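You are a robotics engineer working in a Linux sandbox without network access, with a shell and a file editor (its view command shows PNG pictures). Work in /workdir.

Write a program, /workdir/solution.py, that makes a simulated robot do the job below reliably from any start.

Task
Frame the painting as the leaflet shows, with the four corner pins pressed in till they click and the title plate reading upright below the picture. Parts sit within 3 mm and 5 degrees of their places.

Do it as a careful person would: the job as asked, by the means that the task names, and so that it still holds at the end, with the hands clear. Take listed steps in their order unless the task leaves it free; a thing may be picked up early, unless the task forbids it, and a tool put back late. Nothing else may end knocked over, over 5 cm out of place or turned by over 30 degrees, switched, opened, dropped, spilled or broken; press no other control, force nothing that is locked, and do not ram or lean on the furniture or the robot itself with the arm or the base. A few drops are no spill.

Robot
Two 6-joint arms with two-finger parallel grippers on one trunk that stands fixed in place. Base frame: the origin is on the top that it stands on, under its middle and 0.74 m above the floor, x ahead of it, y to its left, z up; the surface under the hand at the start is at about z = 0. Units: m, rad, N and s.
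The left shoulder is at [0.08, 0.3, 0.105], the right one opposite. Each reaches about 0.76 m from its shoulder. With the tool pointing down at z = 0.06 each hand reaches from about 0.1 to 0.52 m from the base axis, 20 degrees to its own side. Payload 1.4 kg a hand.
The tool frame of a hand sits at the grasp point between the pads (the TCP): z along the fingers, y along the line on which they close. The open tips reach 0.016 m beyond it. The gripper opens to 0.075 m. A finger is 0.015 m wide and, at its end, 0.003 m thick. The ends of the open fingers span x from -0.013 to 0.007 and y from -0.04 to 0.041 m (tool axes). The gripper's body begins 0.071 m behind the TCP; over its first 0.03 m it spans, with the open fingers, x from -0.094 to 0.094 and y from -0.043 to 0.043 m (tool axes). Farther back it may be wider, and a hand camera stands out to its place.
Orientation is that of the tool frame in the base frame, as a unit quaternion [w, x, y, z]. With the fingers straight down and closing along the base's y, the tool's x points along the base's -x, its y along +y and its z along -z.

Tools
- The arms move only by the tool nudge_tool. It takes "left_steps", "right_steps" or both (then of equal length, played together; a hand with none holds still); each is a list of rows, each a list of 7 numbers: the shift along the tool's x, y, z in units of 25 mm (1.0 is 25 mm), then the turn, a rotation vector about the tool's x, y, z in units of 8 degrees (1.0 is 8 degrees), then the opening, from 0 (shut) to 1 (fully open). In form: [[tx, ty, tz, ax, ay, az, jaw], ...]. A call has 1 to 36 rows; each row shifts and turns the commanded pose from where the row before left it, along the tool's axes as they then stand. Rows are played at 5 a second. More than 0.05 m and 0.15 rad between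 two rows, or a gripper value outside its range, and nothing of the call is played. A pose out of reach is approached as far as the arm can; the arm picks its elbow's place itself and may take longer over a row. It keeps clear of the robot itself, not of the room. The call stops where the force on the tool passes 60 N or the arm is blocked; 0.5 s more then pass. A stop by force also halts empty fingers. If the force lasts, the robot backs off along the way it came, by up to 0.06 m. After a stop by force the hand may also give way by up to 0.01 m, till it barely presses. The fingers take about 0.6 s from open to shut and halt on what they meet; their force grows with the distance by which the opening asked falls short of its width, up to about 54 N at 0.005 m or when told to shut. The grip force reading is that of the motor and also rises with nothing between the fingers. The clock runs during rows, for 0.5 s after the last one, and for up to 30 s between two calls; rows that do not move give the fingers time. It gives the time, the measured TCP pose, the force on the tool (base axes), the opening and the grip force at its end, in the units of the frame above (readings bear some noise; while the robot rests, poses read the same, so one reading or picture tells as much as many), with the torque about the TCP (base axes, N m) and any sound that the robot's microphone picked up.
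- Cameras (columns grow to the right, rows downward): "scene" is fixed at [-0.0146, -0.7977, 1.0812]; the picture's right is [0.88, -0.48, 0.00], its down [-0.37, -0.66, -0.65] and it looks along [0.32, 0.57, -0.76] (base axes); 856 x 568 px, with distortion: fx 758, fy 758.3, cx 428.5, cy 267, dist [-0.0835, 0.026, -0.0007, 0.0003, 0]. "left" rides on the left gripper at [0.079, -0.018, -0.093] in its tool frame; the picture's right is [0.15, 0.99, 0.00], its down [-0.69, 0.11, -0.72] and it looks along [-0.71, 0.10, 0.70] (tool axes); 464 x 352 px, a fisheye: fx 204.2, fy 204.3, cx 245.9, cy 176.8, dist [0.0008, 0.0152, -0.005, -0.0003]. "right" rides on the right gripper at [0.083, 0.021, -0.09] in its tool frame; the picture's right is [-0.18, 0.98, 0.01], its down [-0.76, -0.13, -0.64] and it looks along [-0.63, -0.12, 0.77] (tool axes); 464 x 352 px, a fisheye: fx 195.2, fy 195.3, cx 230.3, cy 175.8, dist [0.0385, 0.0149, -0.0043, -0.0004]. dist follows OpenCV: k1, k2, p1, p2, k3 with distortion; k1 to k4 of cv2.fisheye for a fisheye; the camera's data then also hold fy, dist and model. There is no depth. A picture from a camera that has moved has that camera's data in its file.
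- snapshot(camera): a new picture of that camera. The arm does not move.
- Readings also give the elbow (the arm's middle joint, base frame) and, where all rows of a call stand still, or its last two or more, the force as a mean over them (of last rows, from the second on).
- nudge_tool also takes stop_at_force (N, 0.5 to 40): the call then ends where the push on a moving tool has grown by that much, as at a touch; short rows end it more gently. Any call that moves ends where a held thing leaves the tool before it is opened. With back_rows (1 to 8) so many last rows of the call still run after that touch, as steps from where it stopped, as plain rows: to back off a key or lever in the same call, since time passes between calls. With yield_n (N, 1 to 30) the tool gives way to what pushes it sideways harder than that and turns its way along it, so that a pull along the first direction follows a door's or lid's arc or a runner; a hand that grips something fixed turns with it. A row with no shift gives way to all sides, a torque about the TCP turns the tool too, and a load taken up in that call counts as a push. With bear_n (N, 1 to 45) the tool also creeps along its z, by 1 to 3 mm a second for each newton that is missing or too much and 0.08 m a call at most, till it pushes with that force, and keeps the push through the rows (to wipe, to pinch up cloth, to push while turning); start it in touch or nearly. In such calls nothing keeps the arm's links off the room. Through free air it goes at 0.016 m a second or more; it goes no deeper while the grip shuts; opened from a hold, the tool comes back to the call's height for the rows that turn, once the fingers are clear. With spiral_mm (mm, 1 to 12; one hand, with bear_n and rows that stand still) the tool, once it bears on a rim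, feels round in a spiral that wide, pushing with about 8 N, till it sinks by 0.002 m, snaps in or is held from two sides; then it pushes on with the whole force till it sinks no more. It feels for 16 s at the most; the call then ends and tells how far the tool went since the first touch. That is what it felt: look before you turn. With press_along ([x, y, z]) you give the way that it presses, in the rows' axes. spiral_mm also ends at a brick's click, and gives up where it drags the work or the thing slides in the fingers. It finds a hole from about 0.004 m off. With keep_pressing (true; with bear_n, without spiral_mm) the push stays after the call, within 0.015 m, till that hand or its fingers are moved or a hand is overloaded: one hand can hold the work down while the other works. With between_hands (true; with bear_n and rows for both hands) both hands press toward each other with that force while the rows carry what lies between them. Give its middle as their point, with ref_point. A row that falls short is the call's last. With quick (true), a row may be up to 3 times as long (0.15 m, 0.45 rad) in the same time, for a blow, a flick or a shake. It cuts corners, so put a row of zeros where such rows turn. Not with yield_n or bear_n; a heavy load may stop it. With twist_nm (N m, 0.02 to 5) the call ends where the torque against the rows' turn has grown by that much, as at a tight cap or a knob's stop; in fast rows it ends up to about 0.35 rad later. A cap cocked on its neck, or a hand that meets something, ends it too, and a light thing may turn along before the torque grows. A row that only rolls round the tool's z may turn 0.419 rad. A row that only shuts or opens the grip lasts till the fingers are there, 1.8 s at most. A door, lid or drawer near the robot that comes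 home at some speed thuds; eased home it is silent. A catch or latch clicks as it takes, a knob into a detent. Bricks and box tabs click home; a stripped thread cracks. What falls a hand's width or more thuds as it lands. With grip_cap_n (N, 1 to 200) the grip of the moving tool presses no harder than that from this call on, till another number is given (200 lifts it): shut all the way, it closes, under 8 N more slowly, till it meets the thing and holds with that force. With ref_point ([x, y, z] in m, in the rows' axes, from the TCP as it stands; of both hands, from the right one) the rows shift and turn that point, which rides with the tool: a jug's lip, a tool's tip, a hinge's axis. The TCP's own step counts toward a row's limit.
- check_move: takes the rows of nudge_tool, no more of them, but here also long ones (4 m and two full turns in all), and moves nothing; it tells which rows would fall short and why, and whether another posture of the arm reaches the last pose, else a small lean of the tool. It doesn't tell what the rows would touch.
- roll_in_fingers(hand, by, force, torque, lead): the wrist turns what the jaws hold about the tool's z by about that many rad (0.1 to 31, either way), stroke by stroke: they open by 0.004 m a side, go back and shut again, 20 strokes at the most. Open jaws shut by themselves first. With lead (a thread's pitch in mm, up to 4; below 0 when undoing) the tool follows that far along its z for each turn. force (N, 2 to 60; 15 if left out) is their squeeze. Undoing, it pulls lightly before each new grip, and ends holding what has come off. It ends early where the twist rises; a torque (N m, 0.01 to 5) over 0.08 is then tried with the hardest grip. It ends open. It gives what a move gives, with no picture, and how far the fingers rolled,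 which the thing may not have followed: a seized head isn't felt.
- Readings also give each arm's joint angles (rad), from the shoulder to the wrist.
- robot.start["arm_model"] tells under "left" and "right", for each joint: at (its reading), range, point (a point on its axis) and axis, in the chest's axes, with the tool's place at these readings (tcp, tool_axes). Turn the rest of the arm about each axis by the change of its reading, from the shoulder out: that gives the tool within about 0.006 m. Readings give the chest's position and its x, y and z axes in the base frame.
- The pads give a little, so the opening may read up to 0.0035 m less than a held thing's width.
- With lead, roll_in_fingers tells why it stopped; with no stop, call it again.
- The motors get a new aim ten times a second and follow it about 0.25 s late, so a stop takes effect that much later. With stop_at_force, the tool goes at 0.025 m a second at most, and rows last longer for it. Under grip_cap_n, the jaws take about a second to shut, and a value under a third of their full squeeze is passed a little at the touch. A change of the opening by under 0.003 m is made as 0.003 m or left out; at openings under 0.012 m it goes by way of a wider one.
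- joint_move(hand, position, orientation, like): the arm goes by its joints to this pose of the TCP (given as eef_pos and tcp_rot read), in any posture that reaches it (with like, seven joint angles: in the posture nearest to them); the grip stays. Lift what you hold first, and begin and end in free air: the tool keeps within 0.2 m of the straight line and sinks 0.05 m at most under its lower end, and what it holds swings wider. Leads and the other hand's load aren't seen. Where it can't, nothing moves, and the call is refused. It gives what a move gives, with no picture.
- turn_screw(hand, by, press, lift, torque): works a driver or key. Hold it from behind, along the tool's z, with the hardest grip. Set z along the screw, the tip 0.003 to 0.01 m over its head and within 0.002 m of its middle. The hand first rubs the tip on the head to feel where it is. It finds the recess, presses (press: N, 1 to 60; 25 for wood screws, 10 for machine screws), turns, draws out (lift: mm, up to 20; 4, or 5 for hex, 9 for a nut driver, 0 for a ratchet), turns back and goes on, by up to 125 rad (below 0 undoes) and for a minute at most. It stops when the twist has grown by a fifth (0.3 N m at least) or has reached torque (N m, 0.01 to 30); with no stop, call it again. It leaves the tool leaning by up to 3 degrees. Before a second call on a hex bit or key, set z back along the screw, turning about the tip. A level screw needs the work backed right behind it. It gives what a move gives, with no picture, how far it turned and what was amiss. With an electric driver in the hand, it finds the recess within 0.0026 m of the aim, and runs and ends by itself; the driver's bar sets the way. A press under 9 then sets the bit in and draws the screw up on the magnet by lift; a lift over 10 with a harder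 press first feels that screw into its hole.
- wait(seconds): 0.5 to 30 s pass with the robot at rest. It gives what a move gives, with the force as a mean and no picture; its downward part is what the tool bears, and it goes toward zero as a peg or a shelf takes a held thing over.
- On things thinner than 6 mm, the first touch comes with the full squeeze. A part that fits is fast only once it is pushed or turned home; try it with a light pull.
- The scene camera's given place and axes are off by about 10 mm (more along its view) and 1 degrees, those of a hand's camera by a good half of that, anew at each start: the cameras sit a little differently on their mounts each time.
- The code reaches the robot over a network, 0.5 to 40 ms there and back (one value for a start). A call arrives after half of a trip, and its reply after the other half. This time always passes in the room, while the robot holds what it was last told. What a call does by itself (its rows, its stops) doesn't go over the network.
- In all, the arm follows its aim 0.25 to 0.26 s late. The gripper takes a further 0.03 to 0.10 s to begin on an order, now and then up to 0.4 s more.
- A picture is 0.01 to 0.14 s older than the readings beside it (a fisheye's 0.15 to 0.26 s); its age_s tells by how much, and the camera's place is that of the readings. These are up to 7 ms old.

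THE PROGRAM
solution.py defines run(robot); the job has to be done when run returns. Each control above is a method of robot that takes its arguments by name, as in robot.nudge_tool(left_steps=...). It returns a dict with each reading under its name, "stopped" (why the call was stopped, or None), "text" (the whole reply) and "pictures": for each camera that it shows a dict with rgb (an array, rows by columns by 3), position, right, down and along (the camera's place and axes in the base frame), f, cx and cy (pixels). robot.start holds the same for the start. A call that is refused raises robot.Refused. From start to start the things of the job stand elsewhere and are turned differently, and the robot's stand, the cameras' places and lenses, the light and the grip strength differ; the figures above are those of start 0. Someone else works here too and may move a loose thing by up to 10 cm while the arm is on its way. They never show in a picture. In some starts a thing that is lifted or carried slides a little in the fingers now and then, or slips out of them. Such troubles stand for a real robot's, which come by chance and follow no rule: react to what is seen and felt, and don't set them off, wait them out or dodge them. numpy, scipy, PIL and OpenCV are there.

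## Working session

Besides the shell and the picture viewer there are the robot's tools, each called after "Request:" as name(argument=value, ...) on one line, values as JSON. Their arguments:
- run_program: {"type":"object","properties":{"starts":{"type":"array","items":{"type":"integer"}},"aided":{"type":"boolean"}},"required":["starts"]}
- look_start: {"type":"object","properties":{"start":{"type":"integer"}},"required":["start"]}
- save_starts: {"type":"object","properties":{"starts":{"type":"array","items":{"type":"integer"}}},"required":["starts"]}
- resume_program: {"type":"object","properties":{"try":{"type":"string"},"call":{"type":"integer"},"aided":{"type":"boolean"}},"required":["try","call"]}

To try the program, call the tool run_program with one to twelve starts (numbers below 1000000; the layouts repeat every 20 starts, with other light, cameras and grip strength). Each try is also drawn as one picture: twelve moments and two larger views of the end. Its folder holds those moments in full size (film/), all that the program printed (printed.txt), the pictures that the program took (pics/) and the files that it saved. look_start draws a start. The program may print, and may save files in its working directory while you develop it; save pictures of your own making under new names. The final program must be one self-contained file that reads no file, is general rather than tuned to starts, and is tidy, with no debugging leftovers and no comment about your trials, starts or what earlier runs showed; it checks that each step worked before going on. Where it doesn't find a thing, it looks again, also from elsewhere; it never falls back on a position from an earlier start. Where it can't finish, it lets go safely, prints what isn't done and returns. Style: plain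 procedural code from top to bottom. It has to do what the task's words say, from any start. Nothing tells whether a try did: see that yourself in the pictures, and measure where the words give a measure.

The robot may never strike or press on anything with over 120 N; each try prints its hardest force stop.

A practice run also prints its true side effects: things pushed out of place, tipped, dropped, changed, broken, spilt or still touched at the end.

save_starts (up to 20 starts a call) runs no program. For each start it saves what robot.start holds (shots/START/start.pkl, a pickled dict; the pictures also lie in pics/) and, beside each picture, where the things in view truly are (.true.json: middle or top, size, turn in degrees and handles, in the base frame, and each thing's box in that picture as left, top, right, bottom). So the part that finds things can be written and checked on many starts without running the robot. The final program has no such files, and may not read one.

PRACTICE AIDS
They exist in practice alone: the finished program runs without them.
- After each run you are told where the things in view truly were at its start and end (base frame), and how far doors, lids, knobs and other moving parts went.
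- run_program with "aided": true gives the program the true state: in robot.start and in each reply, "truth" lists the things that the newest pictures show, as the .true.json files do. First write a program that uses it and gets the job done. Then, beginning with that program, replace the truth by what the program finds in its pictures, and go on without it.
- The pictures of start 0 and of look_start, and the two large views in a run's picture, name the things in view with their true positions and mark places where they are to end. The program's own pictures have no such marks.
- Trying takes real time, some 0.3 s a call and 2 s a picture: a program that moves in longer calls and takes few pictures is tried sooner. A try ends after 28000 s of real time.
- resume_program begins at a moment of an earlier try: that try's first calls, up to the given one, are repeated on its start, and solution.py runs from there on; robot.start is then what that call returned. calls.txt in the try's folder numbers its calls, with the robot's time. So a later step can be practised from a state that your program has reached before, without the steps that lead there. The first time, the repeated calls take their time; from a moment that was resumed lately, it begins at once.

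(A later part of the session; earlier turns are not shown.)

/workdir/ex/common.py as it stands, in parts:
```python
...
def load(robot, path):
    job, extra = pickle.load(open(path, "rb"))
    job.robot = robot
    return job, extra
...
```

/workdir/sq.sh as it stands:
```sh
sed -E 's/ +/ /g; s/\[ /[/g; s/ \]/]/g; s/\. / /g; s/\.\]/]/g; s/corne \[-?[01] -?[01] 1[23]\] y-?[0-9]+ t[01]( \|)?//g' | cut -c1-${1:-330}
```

```bash
cd /workdir && awk '/MARK set_pin call 920/,/MARK set_plate call 1891/' runs/070_start219/out.txt | bash sq.sh 200 | head -230
```

```text
=== MARK set_pin call 920 t 2147.8 real 1883 cpu 329
plan title plate [-0.409 0.04 -0.002] (32.8, False)
take title plate left score 0.83 [0.56 0.88 -0.26] [2.12 0.16 -0.53] cost 32.8 [-0.03 0.05 -1]
 down [-0.09 -0.07 0.82] [-0.16 0.08 0.05] 2 0.0 opening 0.0082 0.008 [-0.26 -0.28 0.34] [-0.09 -0.01 -0.07]
 in hand 0.85 [-0.41 -0.27 0.57] [0.01 1.81 -0.13] 0.0082
plan title plate [-0.266 0.01 -0.002] (32.6, False)
take title plate left score 0.78 [-0.85 -0.74 -0.07] [1.82 0.73 0.34] cost 32.6 [-0.01 -0.01 -1]
 down [-0.41 0 1.15] [-0.61 0.26 -0.09] 1 0.0 opening 0.0082 0.008 [-0.41 0 1.15] [-0.61 0.26 -0.09]
 in hand 0.84 [1.31 -0.31 0.4] [0.05 -0.17 -0.05] 0.0082
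plan title plate [-0.241 0.006 -0.002] (32.7, False)
take title plate left score 0.84 [0.09 -1.87 0.3] [-0.48 -0.36 1.15] cost 32.7 [-0.02 0.01 -1]
 down [0.1 0.34 0.11] [-0.19 0.46 -0.44] 2 0.0 opening 0.069 0.07 [-0.61 0.38 -0.27] [-0.19 0.35 -0.44]
 in hand 0.86 [-0.53 -0.04 0.63] [0.02 -1.73 -0.15] 0.069
 ! 974 {} stopped in row 5 (left hand): the held thing left the tool; the commanded pose is now the measured one
plan title plate [-0.251 0.018 -0.001] (32.6, False)
take title plate left score 0.73 [-0.01 -0.26 -0.12] [1.42 -0.07 2.12] cost 32.6 [0.04 0.01 -1]
 down [0.1 -0.45 1.16] [0.4 -0.14 -0.05] 2 0.0 opening 0.0082 0.008 [-0.31 -0.45 0.23] [0.4 -0.37 -0.05]
 in hand 0.82 [0.56 -0.34 0.31] [0 2.95 -0.26] 0.0082
plan title plate [-0.217 -0.036 -0.001] (32.6, False)
take title plate left score 0.83 [2.38 0.2 0.82] [1.46 1.21 -0.15] cost 32.6 [0.01 0 -1]
 down [0.21 -0.03 1.25] [-0.07 -0.16 0.62] 2 0.0 opening 0.0082 0.008 [0.51 0.07 0.84] [-0.22 -0.23 0.57]
 in hand 0.85 [0.19 -0.23 0.19] [-0.01 1.07 0.01] 0.0082
plan title plate [-0.277 0.015 -0.002] (32.6, False)
take title plate left score 0.84 [1.39 2.05 1.05] [-0.51 -0.2 -0.14] cost 32.6 [-0.01 -0 -1]
 down [0.58 0.28 0.58] [0.01 0.04 0.1] 1 0.0 opening 0.069 0.07 [-0.09 0.4 0.63] [0.17 -0.01 -0.01]
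 in hand 0.87 [-0.25 -0.01 0.17] [0.04 -0.34 0.04] 0.069
plan title plate [-0.283 0.021 -0.002] (32.6, False)
take title plate left score 0.83 [1.04 1.79 0.66] [0.07 0.84 -0.12] cost 32.6 [0.01 0.01 -1]
 down [0.39 0.44 1.13] [-0.12 0.18 0.31] 2 0.0 opening 0.0687 0.07 [0.27 0.32 0.7] [0.08 -0.03 0.32]
 in hand 0.9 [0.13 -0.03 0.84] [-0.14 -0.7 0.51] 0.0687
plan title plate [-0.305 0.032 -0.001] (32.6, False)
take title plate left score 0.87 [0.32 -0.15 0.68] [-0.1 -0.06 0.59] cost 32.6 [-0.01 -0.01 -1]
 down [-0.14 -0.63 0.22] [0.15 -0.25 0.64] 2 0.0 opening 0.069 0.07 [0.38 -0.49 0.68] [0.03 -0.24 0.64]
 in hand 0.8 [-0.83 -0.09 0.54] [-0.06 0.81 0.37] 0.069
plan title plate [-0.236 -0.035 -0.001] (32.6, False)
take title plate left score 0.83 [3.37 -0.93 0.32] [0.19 -0.31 -0.22] cost 32.6 [-0.02 0.01 -1]
 down [-0.03 -0.58 0.29] [0.03 -0.05 0.1] 2 0.0 opening 0.0082 0.008 [-0.23 -1.66 -0.5] [-0.02 -0.02 0.21]
 in hand 0.85 [-1.21 -0.27 0.78] [0 0.42 -0.16] 0.0082
 ! 1088 {} stopped in row 5 (left hand): the held thing left the tool; the commanded pose is now the measured one
plan title plate [-0.266 0.027 -0.001] (32.6, False)
take title plate left score 0.74 [1.9 -1.68 0.09] [-0.29 -0.18 0.27] cost 32.6 [0.01 0.01 -1]
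 down [0.47 -0.13 0.4] [0.11 0.02 0.25] 2 0.0 opening 0.0082 0.008 [0.38 -0.31 -0.06] [0.11 0.02 0.25]
 in hand 0.84 [-0.26 -0.38 0.42] [-0.06 2.12 -0.18] 0.0082
TROUBLE the title plate could not be picked up
=== MARK set_plate call 1113 t 2643.9 real 2319 cpu 473
plan title plate [-0.294 -0.009 -0.002] (15.0, False)
take title plate left score 0.95 [-1.07 -2.23 2.88] [-1.66 -0.08 1.4] cost 15.0 [-0.01 -0.69 -0.72]
 down [0.17 -0.06 0.57] [0.32 1.21 0.2] 1 0.0 opening 0.069 0.07 [0.01 -0.48 0.53] [0.28 1.22 0.24]
 ! 1126 {} stopped in row 15 (left hand): the held thing left the tool; the commanded pose is now the measured one
TROUBLE the title plate slipped out of the fingers
=== MARK set_plate call 1126 t 2673.4 real 2341 cpu 477
plan title plate [-0.337 0.093 -0.001] None
 poke left [-0.56 0.4 -0.73] [-0.82 -0.16 0.54] [1.9 45.7 4.6] [-1.64 -0.39 4.4]
 poke left [0 0 -1] [-1 0.08 0] [0.1 -0.1 -1.5] [2.04 -0.84 -0.32]
plan title plate [-0.352 0.093 -0.001] None
 poke left [0.19 -0.01 -0.98] [0.98 -0.07 0.19] [0.3 0.3 1] [-2.76 -0.13 0.33]
 not at its place title plate 0.37
plan title plate [-0.329 0.094 -0.001] None
 poke left [0.42 -0.32 -0.85] [-0.32 -0.93 0.19] [-2.7 2.7 -0.9] [-5.91 -0.88 0.63]
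plan title plate [-0.324 0.092 -0.002] None
 poke left [0.12 0.35 -0.93] [-0.3 -0.88 -0.37] [1 0.4 0.4] [-4.8 0.23 3.89]
 not at its place title plate 0.29
 not at its place title plate 0.02
plan title plate [-0.323 0.123 -0.002] None
 poke left [-0.31 0.21 -0.93] [-0.77 0.52 0.37] [-1.9 -1.4 0.8] [-3.79 0.73 -0.1]
plan title plate [-0.321 0.138 -0.001] None
 poke left [-0.28 0.63 -0.73] [-0.79 0.27 0.54] [25 38.7 4.7] [-5.21 1.88 4.94]
 poke left [0.51 0.47 -0.73] [0.84 -0.06 0.54] [4.4 57.5 6.1] [-4.2 -1.53 4.76]
 poke left [-0.35 0.12 -0.93] [-0.88 0.3 0.37] [-1.3 -0.8 1.3] [-1.89 -0.78 4.68]
 not at its place title plate 0.1
plan title plate [-0.345 0.157 -0.002] None
 poke left [-0.18 0.06 -0.98] [-0.93 0.32 0.19] [0.9 1.2 0.8] [-4.53 0.33 -0.12]
plan title plate [-0.342 0.179 -0.002] None
 poke left [0.19 0.04 -0.98] [0.96 0.19 0.19] [-0.3 0.2 -0.1] [-4.49 -0.88 0.14]
plan title plate [-0.335 0.183 -0.002] None
 poke left [0 0 -1] [1 -0.07 0] [-0.2 -0.9 -3.6] [5.15 1.04 -0.51]
TROUBLE the title plate could not be picked up
=== MARK set_plate call 1302 t 3151.3 real 2746 cpu 601
plan title plate [-0.329 0.186 -0.003] None
 poke left [-0.35 0.12 -0.93] [-0.88 0.3 0.37] [-2.9 -1.4 0.3] [4.89 -1.29 -0.8]
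 not at its place title plate 0.27
plan title plate [-0.339 0.177 -0.002] None
 poke left [-0.4 0.19 -0.9] [0.91 0.18 -0.37] [-4.9 3.4 2.5] [4.63 -1.43 3.27]
 not at its place title plate 0.13
plan title plate [-0.362 0.155 -0.002] None
 poke left [-0.07 0.37 -0.93] [0.18 -0.91 -0.37] [-1.1 0.1 5.4] [-5.14 0.02 3.72]
plan title plate [-0.361 0.18 -0.002] None
 poke left [0 0 -1] [-0.98 -0.19 0] [25.4 12.4 1.3] [2.89 -5.9 15.32]
plan title plate [-0.357 0.183 -0.002] (39.4, False)
take title plate left score 0.91 [0.25 -1.99 -0.24] [0.48 -0.99 -0.29] cost 39.4 [0.15 -0.68 -0.72]
 down [1.02 0.44 -0.52] [-0.27 0.41 -0.14] 1 0.0 opening 0.069 0.07 [1.72 0.99 -1.34] [-0.27 0.93 -0.02]
 in hand 0.73 [0.68 -0.23 0.23] [0.11 0.09 -0.57] 0.069
plan title plate [-0.369 0.11 -0.001] (32.7, False)
take title plate left score 0.84 [-0.85 1.89 0.32] [0.24 1.34 0.02] cost 32.7 [0.02 -0.01 -1]
 down [0.26 0.25 0.67] [0.1 0.42 0.1] 2 0.0 opening 0.0687 0.07 [0.36 -0.14 0.51] [0.05 0.4 -0.13]
 in hand 0.88 [1.24 -0.05 0.08] [-0.04 0.38 0.02] 0.0687
 not at its place title plate 0.5
plan title plate [-0.289 -0.005 -0.002] (32.7, False)
take title plate left score 0.84 [-0.47 -0.63 0.37] [-0.17 -0.31 0.44] cost 32.7 [-0.04 0.01 -1]
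 down [0.63 0.69 -0.46] [-0.2 0.15 -0.25] 2 0.0 opening 0.069 0.07 [0.39 0.92 -0.25] [-0.15 0.22 -0.37]
 in hand 0.87 [-0.78 -0.12 0.51] [0.05 -1.21 -0.25] 0.069
plan title plate [-0.282 0 -0.002] (32.6, False)
take title plate left score 0.74 [-0.22 -2.12 0.12] [2.01 0.62 0.37] cost 32.6 [-0.01 0.01 -1]
 down [0.48 -0.82 0.95] [0.13 -0.29 0.19] 2 0.0 opening 0.0082 0.008 [0.09 -1.15 0.93] [0.09 -0.24 0.36]
 in hand 0.85 [0.54 -0.17 0.31] [0 0.1 -0.02] 0.0082
plan title plate [-0.307 0.035 -0.001] (32.6, False)
take title plate left score 0.82 [-0.48 0.59 0.5] [0.94 1.09 1.05] cost 32.6 [0.02 0.03 -1]
 down [-0.24 0.6 0.35] [-0.14 0.11 -0.35] 1 0.0 opening 0.0082 0.008 [-0.58 -0.15 -0.05] [-0.07 0.02 -0.41]
 in hand 0.79 [0.86 0.01 0.31] [0.05 1.39 -0.03] 0.0082
TROUBLE the title plate could not be picked up
=== MARK set_plate call 1477 t 3610.5 real 3132 cpu 727
plan title plate [-0.229 -0.018 -0.001] (32.7, False)
take title plate left score 0.73 [0.75 0.99 0.46] [1.03 0.72 -1.18] cost 32.7 [-0.02 0.02 -1]
 down [-0.42 0.34 -0.13] [-0.05 -0.02 0.09] 1 0.0 opening 0.0082 0.008 [0.24 0.14 0.29] [0.1 0.06 -0.02]
 in hand 0.84 [-0.97 -0.07 -0.17] [0.03 -0.13 0.06] 0.0082
plan title plate [-0.229 -0.038 -0.002] (32.6, False)
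take title plate left score 0.75 [0.26 -0.78 0.28] [-0.31 0.91 -0.12] cost 32.6 [-0.01 -0 -1]
 down [-0.57 -0.19 0.71] [0.14 -0.31 -0.02] 2 0.0 opening 0.0082 0.008 [-0.59 -0.1 0.64] [0.16 -0.2 0.1]
 in hand 0.81 [0.73 -0.13 0.1] [0.01 0.2 0.09] 0.0082
plan title plate [-0.251 -0.007 -0.002] (32.7, False)
take title plate left score 0.82 [-0.36 1.09 0.43] [-0.22 -0.56 -0.02] cost 32.7 [-0.04 0 -1]
 down [-0.03 0.22 1.6] [-0.05 0.25 0.16] 2 0.0 opening 0.0687 0.07 [-0.21 0.68 1.56] [0.06 0.29 0.22]
 in hand 0.86 [0.12 0.12 0.97] [-0.07 -0.99 0.3] 0.0687
plan title plate [-0.233 0.009 -0.002] (32.7, False)
take title plate left score 0.76 [1.05 -1.26 0.41] [1.54 0.11 0.02] cost 32.7 [-0.02 -0.01 -1]
 down [-0.25 0.14 1.3] [-0.31 0 0] 2 0.0 opening 0.0082 0.008 [0.02 -0.93 1.26] [-0.34 0.14 0.05]
 in hand 0.84 [0.02 -0.24 0.21] [-0.02 0.12 0.08] 0.0082
plan title plate [-0.315 0.026 -0.002] (32.7, False)
take title plate left score 0.83 [0.28 -1.18 0.19] [-0.44 1.06 0.66] cost 32.7 [0 0.03 -1]
 down [-0.47 0.24 0.71] [-0.19 0.18 0.19] 2 0.0 opening 0.0082 0.008 [-0.63 -0.39 0.02] [0.05 0.09 0.19]
 in hand 0.86 [-0.37 -0.19 0.51] [0.03 0.75 -0.27] 0.0082
plan title plate [-0.296 0.021 -0.002] (32.6, False)
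take title plate left score 0.79 [1.53 -0.39 0.21] [-0.1 0.63 -1.13] cost 32.6 [-0.01 -0.01 -1]
 down [-0.75 0.02 0.86] [0.06 -0.22 0.12] 1 0.0 opening 0.0082 0.008 [-0.75 0.11 0.86] [0.06 -0.22 0.23]
 in hand 0.83 [0.25 -0.22 0.63] [-0.01 -0.37 0.02] 0.0082
plan title plate [-0.277 0.015 -0.002] (32.7, False)
take title plate left score 0.8 [3.01 0.34 0.07] [0.07 -0.37 -1.78] cost 32.7 [-0.02 -0.03 -1]
 down [-0.09 0.29 0.04] [-0.14 0.17 0.25] 1 0.0 opening 0.0082 0.008 [-0.32 0.15 -0.44] [0.12 0.12 0.14]
 ! 1602 {} stopped in row 21 (left hand): the held thing left the tool; the commanded pose is now the measured one
TROUBLE the title plate slipped out of the fingers
=== MARK set_plate call 1602 t 3928.9 real 3387 cpu 828
plan title plate [-0.212 0.007 -0.002] None
 poke left [0.35 -0.12 -0.93] [-0.88 0.3 -0.37] [0.1 2.9 -0.7] [2.61 -1.55 -0.8]
 not at its place title plate 0.03
plan title plate [0.226 0.126 -0.001] None
 poke right [-0.25 0.28 -0.93] [0.61 -0.7 -0.37] [-1.2 -1.6 0.4] [4.55 0.83 -0.5]
 not at its place title plate 0.03
plan title plate [-0.238 0.017 -0.001] None
 poke left [0.54 0.1 -0.84] [0.82 0.16 0.54] [0.6 -0.9 -0.9] [3.51 0.31 -0.82]
 not at its place title plate 0.4
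plan title plate [-0.239 -0.004 -0.002] None
 poke right [-0.49 -0.1 -0.87] [0.19 -0.98 0] [-2.7 -0.1 0.3] [-6.6 -6.86 -0.69]
 not at its place title plate 0.55
plan title plate [0.041 -0.112 0.029] None
 poke right [-0.01 -0.19 -0.98] [-0.07 -0.98 0.19] [0.9 -0.8 -0.1] [3.22 2.65 -0.17]
 not at its place title plate 0.37
plan title plate [-0.25 0.011 -0.001] None
 poke left [0.16 -0.11 -0.98] [0.81 -0.55 0.19] [-1.1 -0.1 -2.7] [3.76 0.64 -0.33]
 not at its place title plate 0.38
plan title plate [-0.235 -0 -0.001] None
 poke left [-0.16 0.34 -0.93] [-0.41 0.83 0.37] [-3.5 -0.2 1.6] [-2.3 1.92 -0.03]
plan title plate [-0.23 0.016 -0.002] None
 poke left [0 0 -1] [0.44 -0.9 0] [-1.7 -0.7 -1.9] [4.02 -0.54 -0.27]
TROUBLE the title plate could not be picked up
=== MARK set_plate call 1762 t 4387.3 real 3723 cpu 947
plan title plate [-0.222 0.009 -0.001] None
 poke right [-0.21 0.48 -0.85] [0.74 0.65 0.19] [-2.2 1.2 2.7] [-1.25 -6.67 0.82]
 not at its place title plate 0.38
plan title plate [-0.24 -0.019 -0.002] None
 poke left [-0.19 0.01 -0.98] [-0.98 0.08 0.19] [-0.6 2.1 1.4] [-3.16 1.95 0.86]
 not at its place title plate 0.4
plan title plate [-0.232 0.008 -0.002] None
 poke left [0 0 -1] [1 -0.08 0] [-0.4 -3.6 -0.1] [-2.89 1.46 -0.62]
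plan title plate [-0.221 0.005 -0] (2.7, True)
take title plate left score 0.49 [3.73 -1.6 0.03] [-0.27 -0.79 -0.33] cost 2.7 [0.15 0 -0.99]
 down [-0.22 0.27 0.04] [-0.1 0.28 0.17] 2 0.0 opening 0.0 0.016 [0.68 -0.91 -0.05] [-0.12 0.22 0.45]
plan title plate [-0.22 0.008 -0.001] None
 poke left [0 0 -1] [-0.9 -0.43 0] [0.8 -1.8 0.4] [2.62 -2.61 -0.05]
plan title plate [-0.231 0.007 -0.001] None
 poke left [-0.06 -0.18 -0.98] [-0.31 -0.93 0.19] [2 0.8 -0.4] [-4.71 0.64 -0.37]
plan title plate [-0.242 0.01 -0.001] None
 poke left [-0.19 0.01 -0.98] [-0.98 0.07 0.19] [-0.3 -2.9 0.2] [3.14 -2.86 -0.53]
 not at its place title plate 0.05
plan title plate [-0.001 -0.105 0.025] (2.7, True)
 not at its place title plate -0.06
take title plate right score 0.6 [-416.57 360.85 41.22] [-176.31 35.55 0.73] cost 2.7 [-0 0 -1]
plan title plate [-0.264 0.006 -0.002] None
 poke left [-0.04 0.19 -0.98] [0.18 -0.96 -0.19] [-0.4 1.1 -1.1] [-3.55 0.6 -0.86]
TROUBLE the title plate could not be picked up
=== MARK set_plate call 1891 t 4756.6 real 4035 cpu 1046
```

```bash
cd /workdir && awk '/MARK set_pin call 764/,0' runs/070_start220/out.txt | bash sq.sh 200 | head -130
```

```text
=== MARK set_pin call 764 t 1717.3 real 1418 cpu 247
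plan title plate [-0.349 -0.093 -0.001] (32.6, False)
take title plate left score 0.88 [-0.64 2.08 0.26] [0.36 0.76 -0.14] cost 32.6 [0.01 -0.01 -1]
 down [0.62 -0.08 0.01] [0.31 0.15 -0.16] 2 0.0 opening 0.0655 0.0667 [-0.44 0.16 -0.47] [0.15 0.17 0.01]
 in hand 0.94 [1.79 0.17 0.63] [0.05 0.32 -0.28] 0.0655
plan title plate [-0.025 -0.199 -0.005] (32.7, False)
take title plate left score 0.95 [-0.98 -0.22 -0.04] [0.27 0.55 0.41] cost 32.7 [-0.02 -0.01 -1]
 down [-0.94 0.06 0.28] [-0.25 -0.09 -0.05] 1 0.0 opening 0.0655 0.0667 [-1.3 0.15 0.36] [-0.27 -0.2 -0.05]
 in hand 0.93 [-0.98 0.04 -0.07] [-0.06 0.61 0.19] 0.0655
plan title plate [-0.104 -0.199 -0.005] (32.7, False)
take title plate left score 0.94 [1.63 -0.63 0.57] [-0.05 1.2 0.14] cost 32.7 [-0.01 -0.02 -1]
 down [0.42 -0.34 1.35] [0.17 -0.05 0.04] 1 0.0 opening 0.0075 0.0076 [0.12 -0.04 1.47] [0.02 0.02 -0.19]
 in hand 0.9 [-1.19 0.34 -0.54] [0.08 0.44 0.19] 0.0075
plan title plate [-0.1 -0.224 -0.005] (32.7, False)
take title plate left score 0.93 [-0.42 -0.09 0.69] [-1.61 0.75 -0.44] cost 32.7 [0.03 0 -1]
 down [-0.41 -0 -0.31] [0 0.14 0.35] 1 0.0 opening 0.0075 0.0076 [-0.12 -0.44 -0.27] [0.12 0.09 0.23]
 in hand 0.73 [-1.31 0.41 -0.75] [0.01 1.23 0.47] 0.0075
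plan title plate [-0.288 -0.111 -0.001] (17.0, False)
take title plate left score 0.9 [-0.61 -0.1 1.84] [0.95 0.03 -0.75] cost 17.0 [0.53 0.46 -0.71]
 down [0.72 -0.16 0.67] [-0.06 -0.2 0.04] 2 0.0 opening 0.0655 0.0667 [1.14 0.59 0.02] [-0.22 -0.02 -0.03]
 in hand 0.79 [-0.26 0.04 -0.29] [0.02 0.3 -0.22] 0.0655
plan title plate [-0.249 0.111 -0.001] None
 poke left [-0.09 0.36 -0.93] [0.21 -0.9 -0.37] [-1.7 -1.3 -2.7] [6.4 -0.65 1.66]
 not at its place title plate 0.08
plan title plate [-0.271 0.087 -0.001] (32.9, False)
take title plate left score 0.89 [0.69 -0.82 0.21] [-0.7 -0.84 -0.84] cost 32.9 [0.11 0.08 -0.99]
 down [0.1 -0.09 1.34] [-0.21 0.35 0.16] 1 0.0 opening 0.0077 0.0076 [0.05 -1.05 1.64] [-0.19 0.35 0.28]
 in hand 0.9 [0.12 0.11 -0.46] [0.1 1.26 0.43] 0.0075
plan title plate [-0.045 -0.222 -0.005] (32.7, False)
take title plate left score 0.94 [0.81 1.25 0.11] [-0.76 0.28 -0.97] cost 32.7 [-0 0.01 -1]
 down [0.35 -0.52 0.26] [-0.04 -0.25 0.22] 1 0.0 opening 0.0077 0.0076 [0.3 -1.17 0.54] [-0.17 -0.22 0.45]
 in hand 0.9 [0.14 0.18 -0.61] [0.12 1.36 0.61] 0.0075
plan title plate [-0.115 -0.187 -0.005] (32.7, False)
take title plate left score 0.91 [0.67 1.03 0.34] [-0.95 0.67 -0.99] cost 32.7 [0.01 0.01 -1]
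 down [0.15 -0.54 0.51] [0.29 0.11 0.39] -1 0.0 opening 0.0075 0.0076 [0.29 -0.53 0.17] [0.34 -0.04 0.27]
 in hand 0.88 [-0.08 0.21 -0.35] [0.04 0.81 0.44] 0.0075
plan title plate [-0.096 -0.182 -0.005] (32.7, False)
take title plate left score 0.89 [1.07 0.24 0.38] [-1.56 0.14 -1.16] cost 32.7 [-0.01 0.01 -1]
 down [0.4 -0.25 -0.38] [0.36 0.17 0.09] 1 0.0 opening 0.0075 0.0076 [0.41 0.54 -0.74] [0.18 0.04 -0.03]
 in hand 0.9 [-0.14 0.19 -0.49] [0.06 0.74 0.38] 0.0075
TROUBLE the title plate could not be picked up
=== MARK set_plate call 965 t 2202.3 real 1818 cpu 368
plan title plate [-0.087 -0.195 -0.006] (32.8, False)
take title plate left score 0.95 [-0.76 0.78 0.19] [-0.05 -0.07 0.52] cost 32.8 [-0.03 -0.01 -1]
 down [0.83 0.53 0.83] [-0.14 0.19 0.43] 2 0.0 opening 0.0655 0.0667 [0.72 0.3 0.45] [0.02 0.02 0.32]
 in hand 0.94 [-1.27 0.01 -0.07] [-0.08 0.33 0.3] 0.0655
plan title plate [-0.106 -0.212 -0.005] (32.7, False)
take title plate left score 0.94 [0.36 -1.18 0.95] [-1.71 1.43 -1] cost 32.7 [0.01 -0 -1]
 down [0.26 -0.53 0.88] [0.33 0.19 0] 1 0.0 opening 0.0075 0.0076 [0.42 -0.72 0.5] [0.44 0.15 0.06]
 in hand 0.89 [-1.16 0.51 -0.38] [0.04 0.25 0.32] 0.0075
plan title plate [-0.05 -0.2 -0.005] (32.7, False)
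take title plate left score 0.94 [-1.04 -0.73 0.3] [-0.22 0.9 -0.42] cost 32.7 [-0 -0.03 -1]
 down [-0.42 -0.45 -0.16] [-0.17 -0.11 0.01] 1 0.0 opening 0.0075 0.0076 [-0.34 -0.39 -0.42] [-0.12 -0.13 -0.1]
 in hand 0.74 [1.07 0.28 -0.34] [0.03 0.65 0.55] 0.0075
plan title plate [-0.363 -0.102 -0.001] (12.7, False)
take title plate left score 0.99 [0.15 0.27 1.07] [0.34 -0.11 -0.05] cost 12.7 [0.51 0.46 -0.73]
 down [0.4 0.06 0.91] [0.02 -0.1 0.09] 2 0.0 opening 0.0653 0.0667 [1.56 0.56 0.71] [-0.07 0.16 0.18]
 in hand 0.83 [-0.87 0.18 -0.58] [-0.04 -0.85 0.18] 0.0653
plan title plate [-0.318 -0.103 -0.001] (2.8, True)
take title plate left score 0.92 [-0.04 0.72 0.89] [-1.14 0.04 -0.01] cost 2.8 [0.09 0.13 -0.99]
 down [0.47 0.93 0.74] [0.21 0.13 -0.17] 2 0.0 opening 0.0143 0.0152 [0.34 1.32 0.74] [0.31 0.24 0]
 in hand 0.84 [-0.59 0.27 -0.5] [0.02 0.44 0.63] 0.0143
 view left True [] [-9 -2 11] view right True [[0.3, -2.6, 1.8]] [22 -2 14] view right True [[-0.3, -0.2, 0.3], [0.2, -0.1, -0.6]] [6 -15 19] sight 0.45 [-0.5 -3.53 19.75] [-0.1 -3.64 0.26] change [-0
 dip 5 [-0.1 -0.2 2.4] 0.7 2 ->[-0.5 0.4 0.3]2[-0 -0.1 -2.5]2[-0.6 -1 -4.8]2[-0.6 -0.6 -6.1]2[-0.7 -0.6 -6.4]7o[-0.8 -0.6 -6.8]13

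 plate [-0.0001 0.0006 0.0006]
=== MARK set_plate call 1090 t 2480.5 real 2026 cpu 412
=== MARK withdraw call 1093 t 2487.2 real 2028 cpu 412
```

View /workdir/runs/070_start219/film.png

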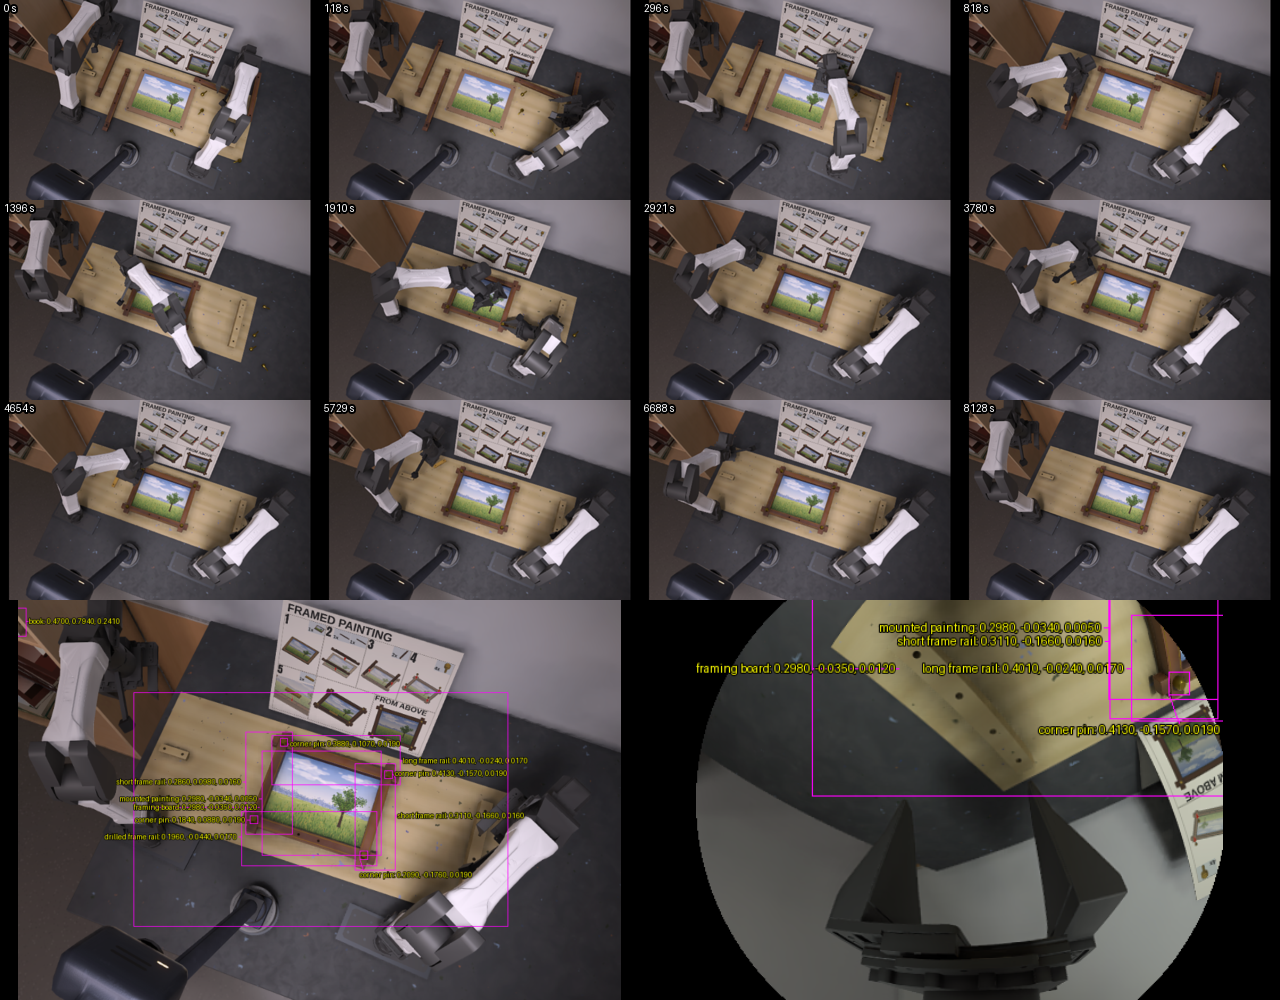

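```bash
cd /workdir && cat > t87.py <<'E'
import pickle,sys,numpy as np
np.set_printoptions(precision=3,suppress=True,linewidth=200)
f=open(f"runs/{sys.argv[1]}/log.pkl","rb")
a,b=int(sys.argv[2]),int(sys.argv[3])
while True:
    try: r=pickle.load(f)
    except EOFError: break
    if a<=r[0]<=b: print(r[0],r[1],r[2][:3,3] if np.ndim(r[2])==2 else r[2],r[3],r[4],r[7])
E
python3 t87.py 070_start219 1594 1606; grep -nE "^ *(1600|1601|1602|1603)\b" runs/070_start219/calls.txt | cut -c1-400; cat src/30_motion.py src/20_room.py
```

```text
1595 left [-0.074  0.037  1.829 -1.874 -0.035  0.809] [-0.073  0.033  1.832 -1.878 -0.04   0.801] [-2.19  0.58 -1.1 ] ['set_plate', 'fetch', 'take', 'set_jaw']
1596 left [-0.084  0.043  1.885 -1.933 -0.024  0.859] [-0.084  0.04   1.884 -1.929 -0.032  0.852] [-0.36  0.44  1.64] ['fetch', 'take', 'lower', 'glide']
1597 left [-0.083  0.06   1.922 -1.992 -0.02   0.858] [-0.089  0.052  1.919 -1.986 -0.028  0.859] [0.15 0.36 1.35] ['fetch', 'take', 'lower', 'glide']
1598 left [-0.078  0.07   1.944 -2.024 -0.02   0.854] [-0.08   0.061  1.947 -2.02  -0.028  0.857] [ 0.12 -0.65  1.77] ['take', 'lower', 'steer', 'shift']
1599 left [-0.08   0.073  1.942 -2.026 -0.02   0.855] [-0.084  0.066  1.945 -2.025 -0.028  0.857] [-1.98  0.1   0.52] ['take', 'lower', 'steer', 'shift']
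1600 left [-0.08   0.073  1.942 -2.026 -0.02   0.855] [-0.086  0.07   1.943 -2.023 -0.026  0.857] [-1.56  0.41  0.36] ['set_plate', 'fetch', 'take', 'set_jaw']
1601 left [-0.085  0.015  1.83  -1.856 -0.026  0.856] [-0.086  0.014  1.833 -1.864 -0.026  0.857] [ 0.23 -0.15 -2.42] ['set_plate', 'fetch', 'take', 'rise']
1602 left [-0.538 -0.105  1.832 -1.917  0.05  -0.173] [-0.538 -0.105  1.832 -1.917  0.05  -0.173] [-1.1  0.   2.3] ['lay_down', 'hover', 'travel', 'follow']
1603 left [-0.217  0.16   1.377 -1.553 -0.395  0.582] [-0.216  0.155  1.381 -1.559 -0.388  0.571] [-4.36  0.1  -2.15] ['track_down', 'close_look', 'go_and_look', 'follow']
1604 left [-0.216  0.159  1.378 -1.555 -0.393  0.579] [-0.218  0.161  1.374 -1.555 -0.386  0.576] [-1.06 -0.04 -0.8 ] ['close_look', 'go_and_look', 'follow', 'set_jaw']
1606 left [-0.384 -0.024  1.774 -2.238  0.035  0.548] [-0.384 -0.019  1.772 -2.224  0.026  0.56 ] [ 3.14 -0.57  0.84] ['inspect', 'close_look', 'go_and_look', 'follow']
1600:1600 3921.3 s nudge_tool
1601:1601 3924.0 s nudge_tool
1602:1602 3928.9 s nudge_tool
1603:1603 3933.3 s nudge_tool
# ---------------------------------------------------------------- moving

SETTLING_ROWS = 2
STIFFNESS = np.array([400, 400, 300, 13, 13, 13])  # N m / rad, of the joints


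class Trouble(Exception):
    """A step did not work out."""


def hand_now(arm):
    return hand_of(arm, arm.joints)


def take_readings(job, reply):
    job.time = reply["time_s"]
    job.clicks += any(sound in str(reply.get("heard")) for sound in ("snap", "click"))
    for arm in job.arms:
        arm.joints = arm.zero + arm.sense * np.array(reply[arm.name + "_joint angles"])[USED_JOINTS]
        arm.opening = reply[arm.name + "_opening"]
        arm.force = np.array(reply.get(arm.name + "_mean force", reply[arm.name + "_wrist_force"]))


def play(job, arm, path, jaw=None):
    """Command a list of postures, one a row, and let the arm come to rest. Returns the reply, with "cut" set if it ended early."""
    arm.jaw = min(max(arm.jaw if jaw is None else jaw, 0.0), FULL_OPENING)
    rows = []
    for joints in [*path] + [path[-1]] * SETTLING_ROWS:
        goal = tool_of(arm, joints)
        shift, spin = (goal - arm.aim)[:3, 3], rotvec(inv(arm.aim) @ goal)
        count = 1 + int(max(norm(shift) / 0.045, norm(spin) / 0.14))
        for i in range(count):
            axes = arm.aim[:3, :3] @ rot(spin * i / count)
            rows.append(np.r_[shift @ axes / count / 0.025, spin / count / (8 * DEG), arm.jaw / FULL_OPENING].tolist())
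        arm.aim = goal
    for first in range(0, len(rows), 36):
        reply = job.robot.nudge_tool(**{arm.name + "_steps": rows[first:first + 36]})
        take_readings(job, reply)
        reply["cut"] = bool(reply["stopped"]) or "out of reach" in reply["text"]
        if reply["cut"]:
            arm.aim = tool_of(arm, arm.joints)
            arm.opening *= "left the tool" not in str(reply["stopped"])
            break
    return reply


def lose(part):
    """Note that a part is no longer where it was, and keep the last place where it surely lay."""
    part.last = part.pose if part.last is None else part.last
    part.pose, part.seat, part.grip, part.creep = None, None, None, np.zeros(3)


def still_held(arm):
    part = arm.held
    if part is not None and arm.opening < 0.003:
        part.pose, arm.held = hand_now(arm) @ part.grip, None
        lose(part)
        raise Trouble(f"the {part.name} slipped out of the fingers")


def aimed(arm):
    return joints_of(arm, arm.aim)


def set_jaw(job, arm, opening):
    play(job, arm, [aimed(arm)], opening)


def pause(job, arm, seconds):
    play(job, arm, [aimed(arm)] * max(1, round(5 * seconds) - 5))


def line(arm, start, goal, step=0.012):
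    """Postures along a straight line between two poses of the hand."""
    spin = rotvec(inv(start) @ goal)
    count = 1 + int(max(norm((goal - start)[:3, 3]), 0.15 * norm(spin)) / step)
    return [joints_for(arm, frame(start[:3, 3] * (1 - t) + goal[:3, 3] * t, start[:3, :3] @ rot(spin * t)))
            for t in np.linspace(0, 1, count + 1)[1:]]


def glide(job, arm, goal, step=0.012):
    """Move the hand in a straight line from where it truly is, allowing for the lag by which it trails its command."""
    lag = aimed(arm) - arm.joints
    return play(job, arm, [joints + lag for joints in line(arm, hand_now(arm), goal, step)])


def shift(job, arm, by, step=0.012):
    """Move the hand's command by a vector without turning it."""
    start = hand_of(arm, aimed(arm))
    return play(job, arm, line(arm, start, frame(by) @ start, step))


def steer(job, arm, point, target, tolerance, tries):
    """Bring a point of the hand to a target in free air, by the readings. Tells whether it got there."""
    for attempt in range(tries + 1):
        miss = target - put(hand_now(arm), point)
        if norm(miss * [1, 1, 0.7]) < tolerance:
            return True
        if attempt == tries or arm.force[2] > 11:
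            return False
        shift(job, arm, miss * (0.5 if attempt else 0.8), 0.006)


def swing(arm, start, goal, arch):
    """Postures eased from one to another, with the shoulder lifting the hand by an arch on the way."""
    a, b = tool_of(arm, start), tool_of(arm, goal)
    turning = max(norm(rotvec(inv(a) @ b)), np.abs(goal - start).max(), 2 * arch)
    count = 2 + int(max(norm((a - b)[:3, 3]) / 0.028, turning / 0.09))
    t = (1 - np.cos(np.linspace(0, np.pi, count + 1)[1:, None])) / 2
    path = start + (goal - start) * t
    path[:, 1] -= arch * 2 * np.sqrt(t * (1 - t))[:, 0]
    return list(np.clip(path, arm.low + 0.02, arm.high - 0.02))


def is_free(job, arm, path):
    """Whether a path keeps a safe distance from everything; near its ends, as much as they do."""
    load, things = load_of(job, arm), clutter(job) + floors(job)
    opening = max(arm.jaw, arm.opening)
    shape = hand_shape(arm, opening) if load is None else np.vstack([hand_shape(arm, opening), load])

    def room(joints):
        return np.array([gap(moved(hand_of(arm, joints), shape), things), elbow_room(job, arm, joints, opening, load)])

    ends = [(joints, room(joints) - 0.004) for joints in (path[0], path[-1])]
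    return all((room(joints) >= np.min([[0.025] * 2] + [had + 0.03 * np.abs(joints - end).max() for end, had in ends], axis=0)).all()
               for joints in path[2::4] + path[::4] + path[1::2])


def posture(arm, bearing, radius, height, lean=0.0, roll=0.0):
    """Joints that put the fingertips at a bearing and radius from the arm's foot, leaning outward."""
    return joints_for(arm, flat(*arm.base[:2], height, bearing) @ frame((radius, 0, 0)) @ turn(y=-lean) @ turn(z=roll) @ DOWN)


def find_way(job, arm, goal):
    """A path through free air to a posture, or None."""
    start = aimed(arm)
    for attempt in range(400):
        stops = [start, goal]
        for share in ([], [0.5], [0.0, 1.0])[(attempt > 3) + (attempt > 50)]:
            near = start + (goal - start) * share
            via = posture(arm, near[0], *job.dice.uniform([0.25, 0.1, 0.1], [0.42, 0.18, 0.4]), near[5])
            stops.insert(-1, np.clip(via + job.dice.normal(size=6) * [0.25, 0, 0, 0, 0.2, 0.6], arm.low + 0.05, arm.high - 0.05))
        path = [joints for a, b in zip(stops, stops[1:]) for joints in swing(arm, a, b, 0.1 * (attempt % 4))]
        if is_free(job, arm, [start] + path):
            return path + [goal]
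    return None


def follow(job, arm, path, jaw=None):
    """Go along a path. The fingers close on the way, or open at its end as far as there is room."""
    if path is None:
        raise Trouble(f"the {arm.name} arm has no free way")
    jaw = arm.jaw if jaw is None else jaw
    reply = play(job, arm, path, min(jaw, arm.jaw))
    if reply["cut"]:
        still_held(arm)
        arm.snags.append(path[-1])
        play(job, arm, path[np.argmin(norm(path - arm.joints))::-1][1:] or path[:1])
        raise Trouble(f"the {arm.name} arm was held up: {reply['stopped'] or 'out of reach'}")
    # Rows are relative, so the tracked command would drift from the robot's if the readings did not pull it back.
    arm.aim = tool_of(arm, 0.7 * path[-1] + 0.3 * arm.joints)
    for opening in np.arange(jaw, arm.jaw + 0.003, -0.01):
        if elbow_room(job, arm, arm.joints, opening, alone=True) > 0:
            return set_jaw(job, arm, opening)


def travel(job, arm, goal, jaw=None):
    follow(job, arm, find_way(job, arm, goal), jaw)


def park(job, arm):
    goal = posture(arm, arm.side * 25 * DEG, 0.27, 0.16, 0.25)
    if np.abs(goal - arm.joints).max() > 0.05:
        travel(job, arm, goal)


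# ---------------------------------------------------------------- keeping clear of things

def block(pose, low, high):
    """An obstacle: a box between two corners given in the pose's frame."""
    low, high = np.array(low, float), np.array(high, float)
    return inv(pose @ frame((low + high) / 2)), (high - low) / 2


def distance_to(obstacle, points):
    over = np.abs(put(obstacle[0], points)) - obstacle[1]
    return norm(np.maximum(over, 0)) + np.minimum(over.max(-1), 0)


def gap(balls, obstacles):
    """The least room between balls (x, y, z, radius) and obstacles."""
    return min([(distance_to(o, balls[:, :3]) - balls[:, 3]).min() for o in obstacles], default=1.0)


def moved(pose, balls):
    return np.c_[put(pose, balls[:, :3]), balls[:, 3]]


@lru_cache
def hand_balls(opening):
    """Fingers and gripper body as balls in the hand's frame, whose origin lies between the fingertips."""
    balls = []
    for back, near, far, thick in FINGER_SECTIONS:
        for x, side in product(np.linspace(near - thick / 2, far + thick / 2, 4), (-1, 1)):
            balls.append([x, side * (opening + thick) / 2, -max(back, thick / 2, -1.1 * x), thick / 2])
    balls += [[x, y, -0.105, 0.014] for x in (-0.005, -0.043, -0.081) for y in (-0.03, 0.0, 0.03)]
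    balls += [[-0.044, 0, -back, 0.032] for back in (0.13, 0.17)]
    return np.array(balls)


def hand_shape(arm, opening):
    camera = put(arm.mount, (0, 0, -0.016))
    stalk = np.linspace(camera, [-0.044, 0, -0.135], 5)[1:4]
    return np.vstack([hand_balls(round(opening, 3)), np.c_[stalk, [0.008] * 3], np.r_[camera, 0.017]])


def link_balls(arm, joints):
    shoulder, elbow, pitch, wrist = put(arm.stand, links_of(arm, joints + arm.offset))
    motor = wrist + 0.045 * rot([0, 0, joints[0]]) @ rot([0, joints[1:4].sum(), 0])[:, 0]
    centres = np.vstack([np.linspace(shoulder, elbow, 6), np.linspace(elbow, pitch, 6)[1:], wrist, motor])
    return np.c_[centres, np.full(len(centres), 0.04)]


def leaflet(job):
    return block(job.site @ frame((0, 0.17, TABLE_TOP)) @ turn(x=-35 * DEG), (-0.211, 0, 0), (0.211, 0.025, 0.33))


def furniture(job):
    """What stands about and has to be given a wide berth: leaflet, walls, shelves, the robot's mast and the arms' feet."""
    things = [leaflet(job),
              block(flat(*job.site[:3, 3], -np.pi / 2), (-2, 0.37, -1), (2, 1, 1)),
              block(job.site, (-1, -0.3, -1), (-0.62, 1, 1)),
              block(frame(), (-1, -2, -1), (-0.11, 2, 1)),
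              block(frame(), (-0.2, -0.085, -0.1), (0.085, 0.085, 0.9))]
    return things + [block(frame(arm.base), (-0.085, -0.075, -0.2), (0.077, 0.075, 0.02)) for arm in job.arms]


def fixtures(job):
    """The painting and the two holder blocks on the board."""
    return [block(pose, np.multiply(low, job.scale), np.multiply(high, job.scale))
            for pose, (low, high) in zip([job.painting] * 2 + [job.board] * 2, FIXTURES)]


def floors(job):
    return [block(job.board, np.r_[-BOARD, -0.1] * job.scale, np.r_[BOARD, BOARD_TOP] * job.scale),
            block(job.board, (-2, -2, -0.5), (2, 2, TABLE_TOP * job.scale))]


def clutter(job, but=None):
    """Fixtures, a margin over the canvas, and all parts that lie somewhere."""
    lying = [part for part in job.parts if part is not but and part.pose is not None and part.grip is None]
    canvas = block(job.painting, np.r_[-CANVAS, 0] * job.scale, np.r_[CANVAS, CANVAS_TOP + 0.0018] * job.scale)
    return fixtures(job) + [canvas] + [block(part.pose, low * job.scale, high * job.scale)
                                       for part in lying for low, high in part.boxes]


def part_balls(job, part):
    """A part as balls in its own frame."""
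    balls = []
    for low, high in part.boxes:
        radius = np.sort(high - low)[1] / 2
        inset = np.minimum(radius, (high - low) / 2)
        count = 2 + int(norm(high - low - 2 * inset) / max(radius, 0.006))
        balls += [[*centre, radius] for centre in np.linspace(low + inset, high - inset, count)]
    return np.array(balls) * job.scale


def other(job, arm):
    return job.arms[arm is job.arms[0]]


def elbow_room(job, arm, joints, opening, load=None, alone=False):
    """The room that the arm and its load have from the furniture and from the robot itself."""
    shape = hand_shape(arm, opening) if load is None else np.vstack([hand_shape(arm, opening), load])
    hand, links = moved(hand_of(arm, joints), shape), link_balls(arm, joints)
    mate = other(job, arm)
    theirs = np.vstack([link_balls(mate, mate.joints), moved(hand_now(mate), hand_shape(mate, mate.jaw)[::-3])])
    mine = np.vstack([hand, links[4:]])
    apart = [(cdist(a[:, :3], b[:, :3]) - a[:, 3, None] - b[:, 3]).min() for a, b in ((mine, theirs), (hand, links[:6]))]
    return min(gap(mine, furniture(job)), 1.0 if alone else apart[0] - 0.015, apart[1] - 0.022)


def load_of(job, arm):
    return None if arm.held is None else moved(arm.held.grip, part_balls(job, arm.held))
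```

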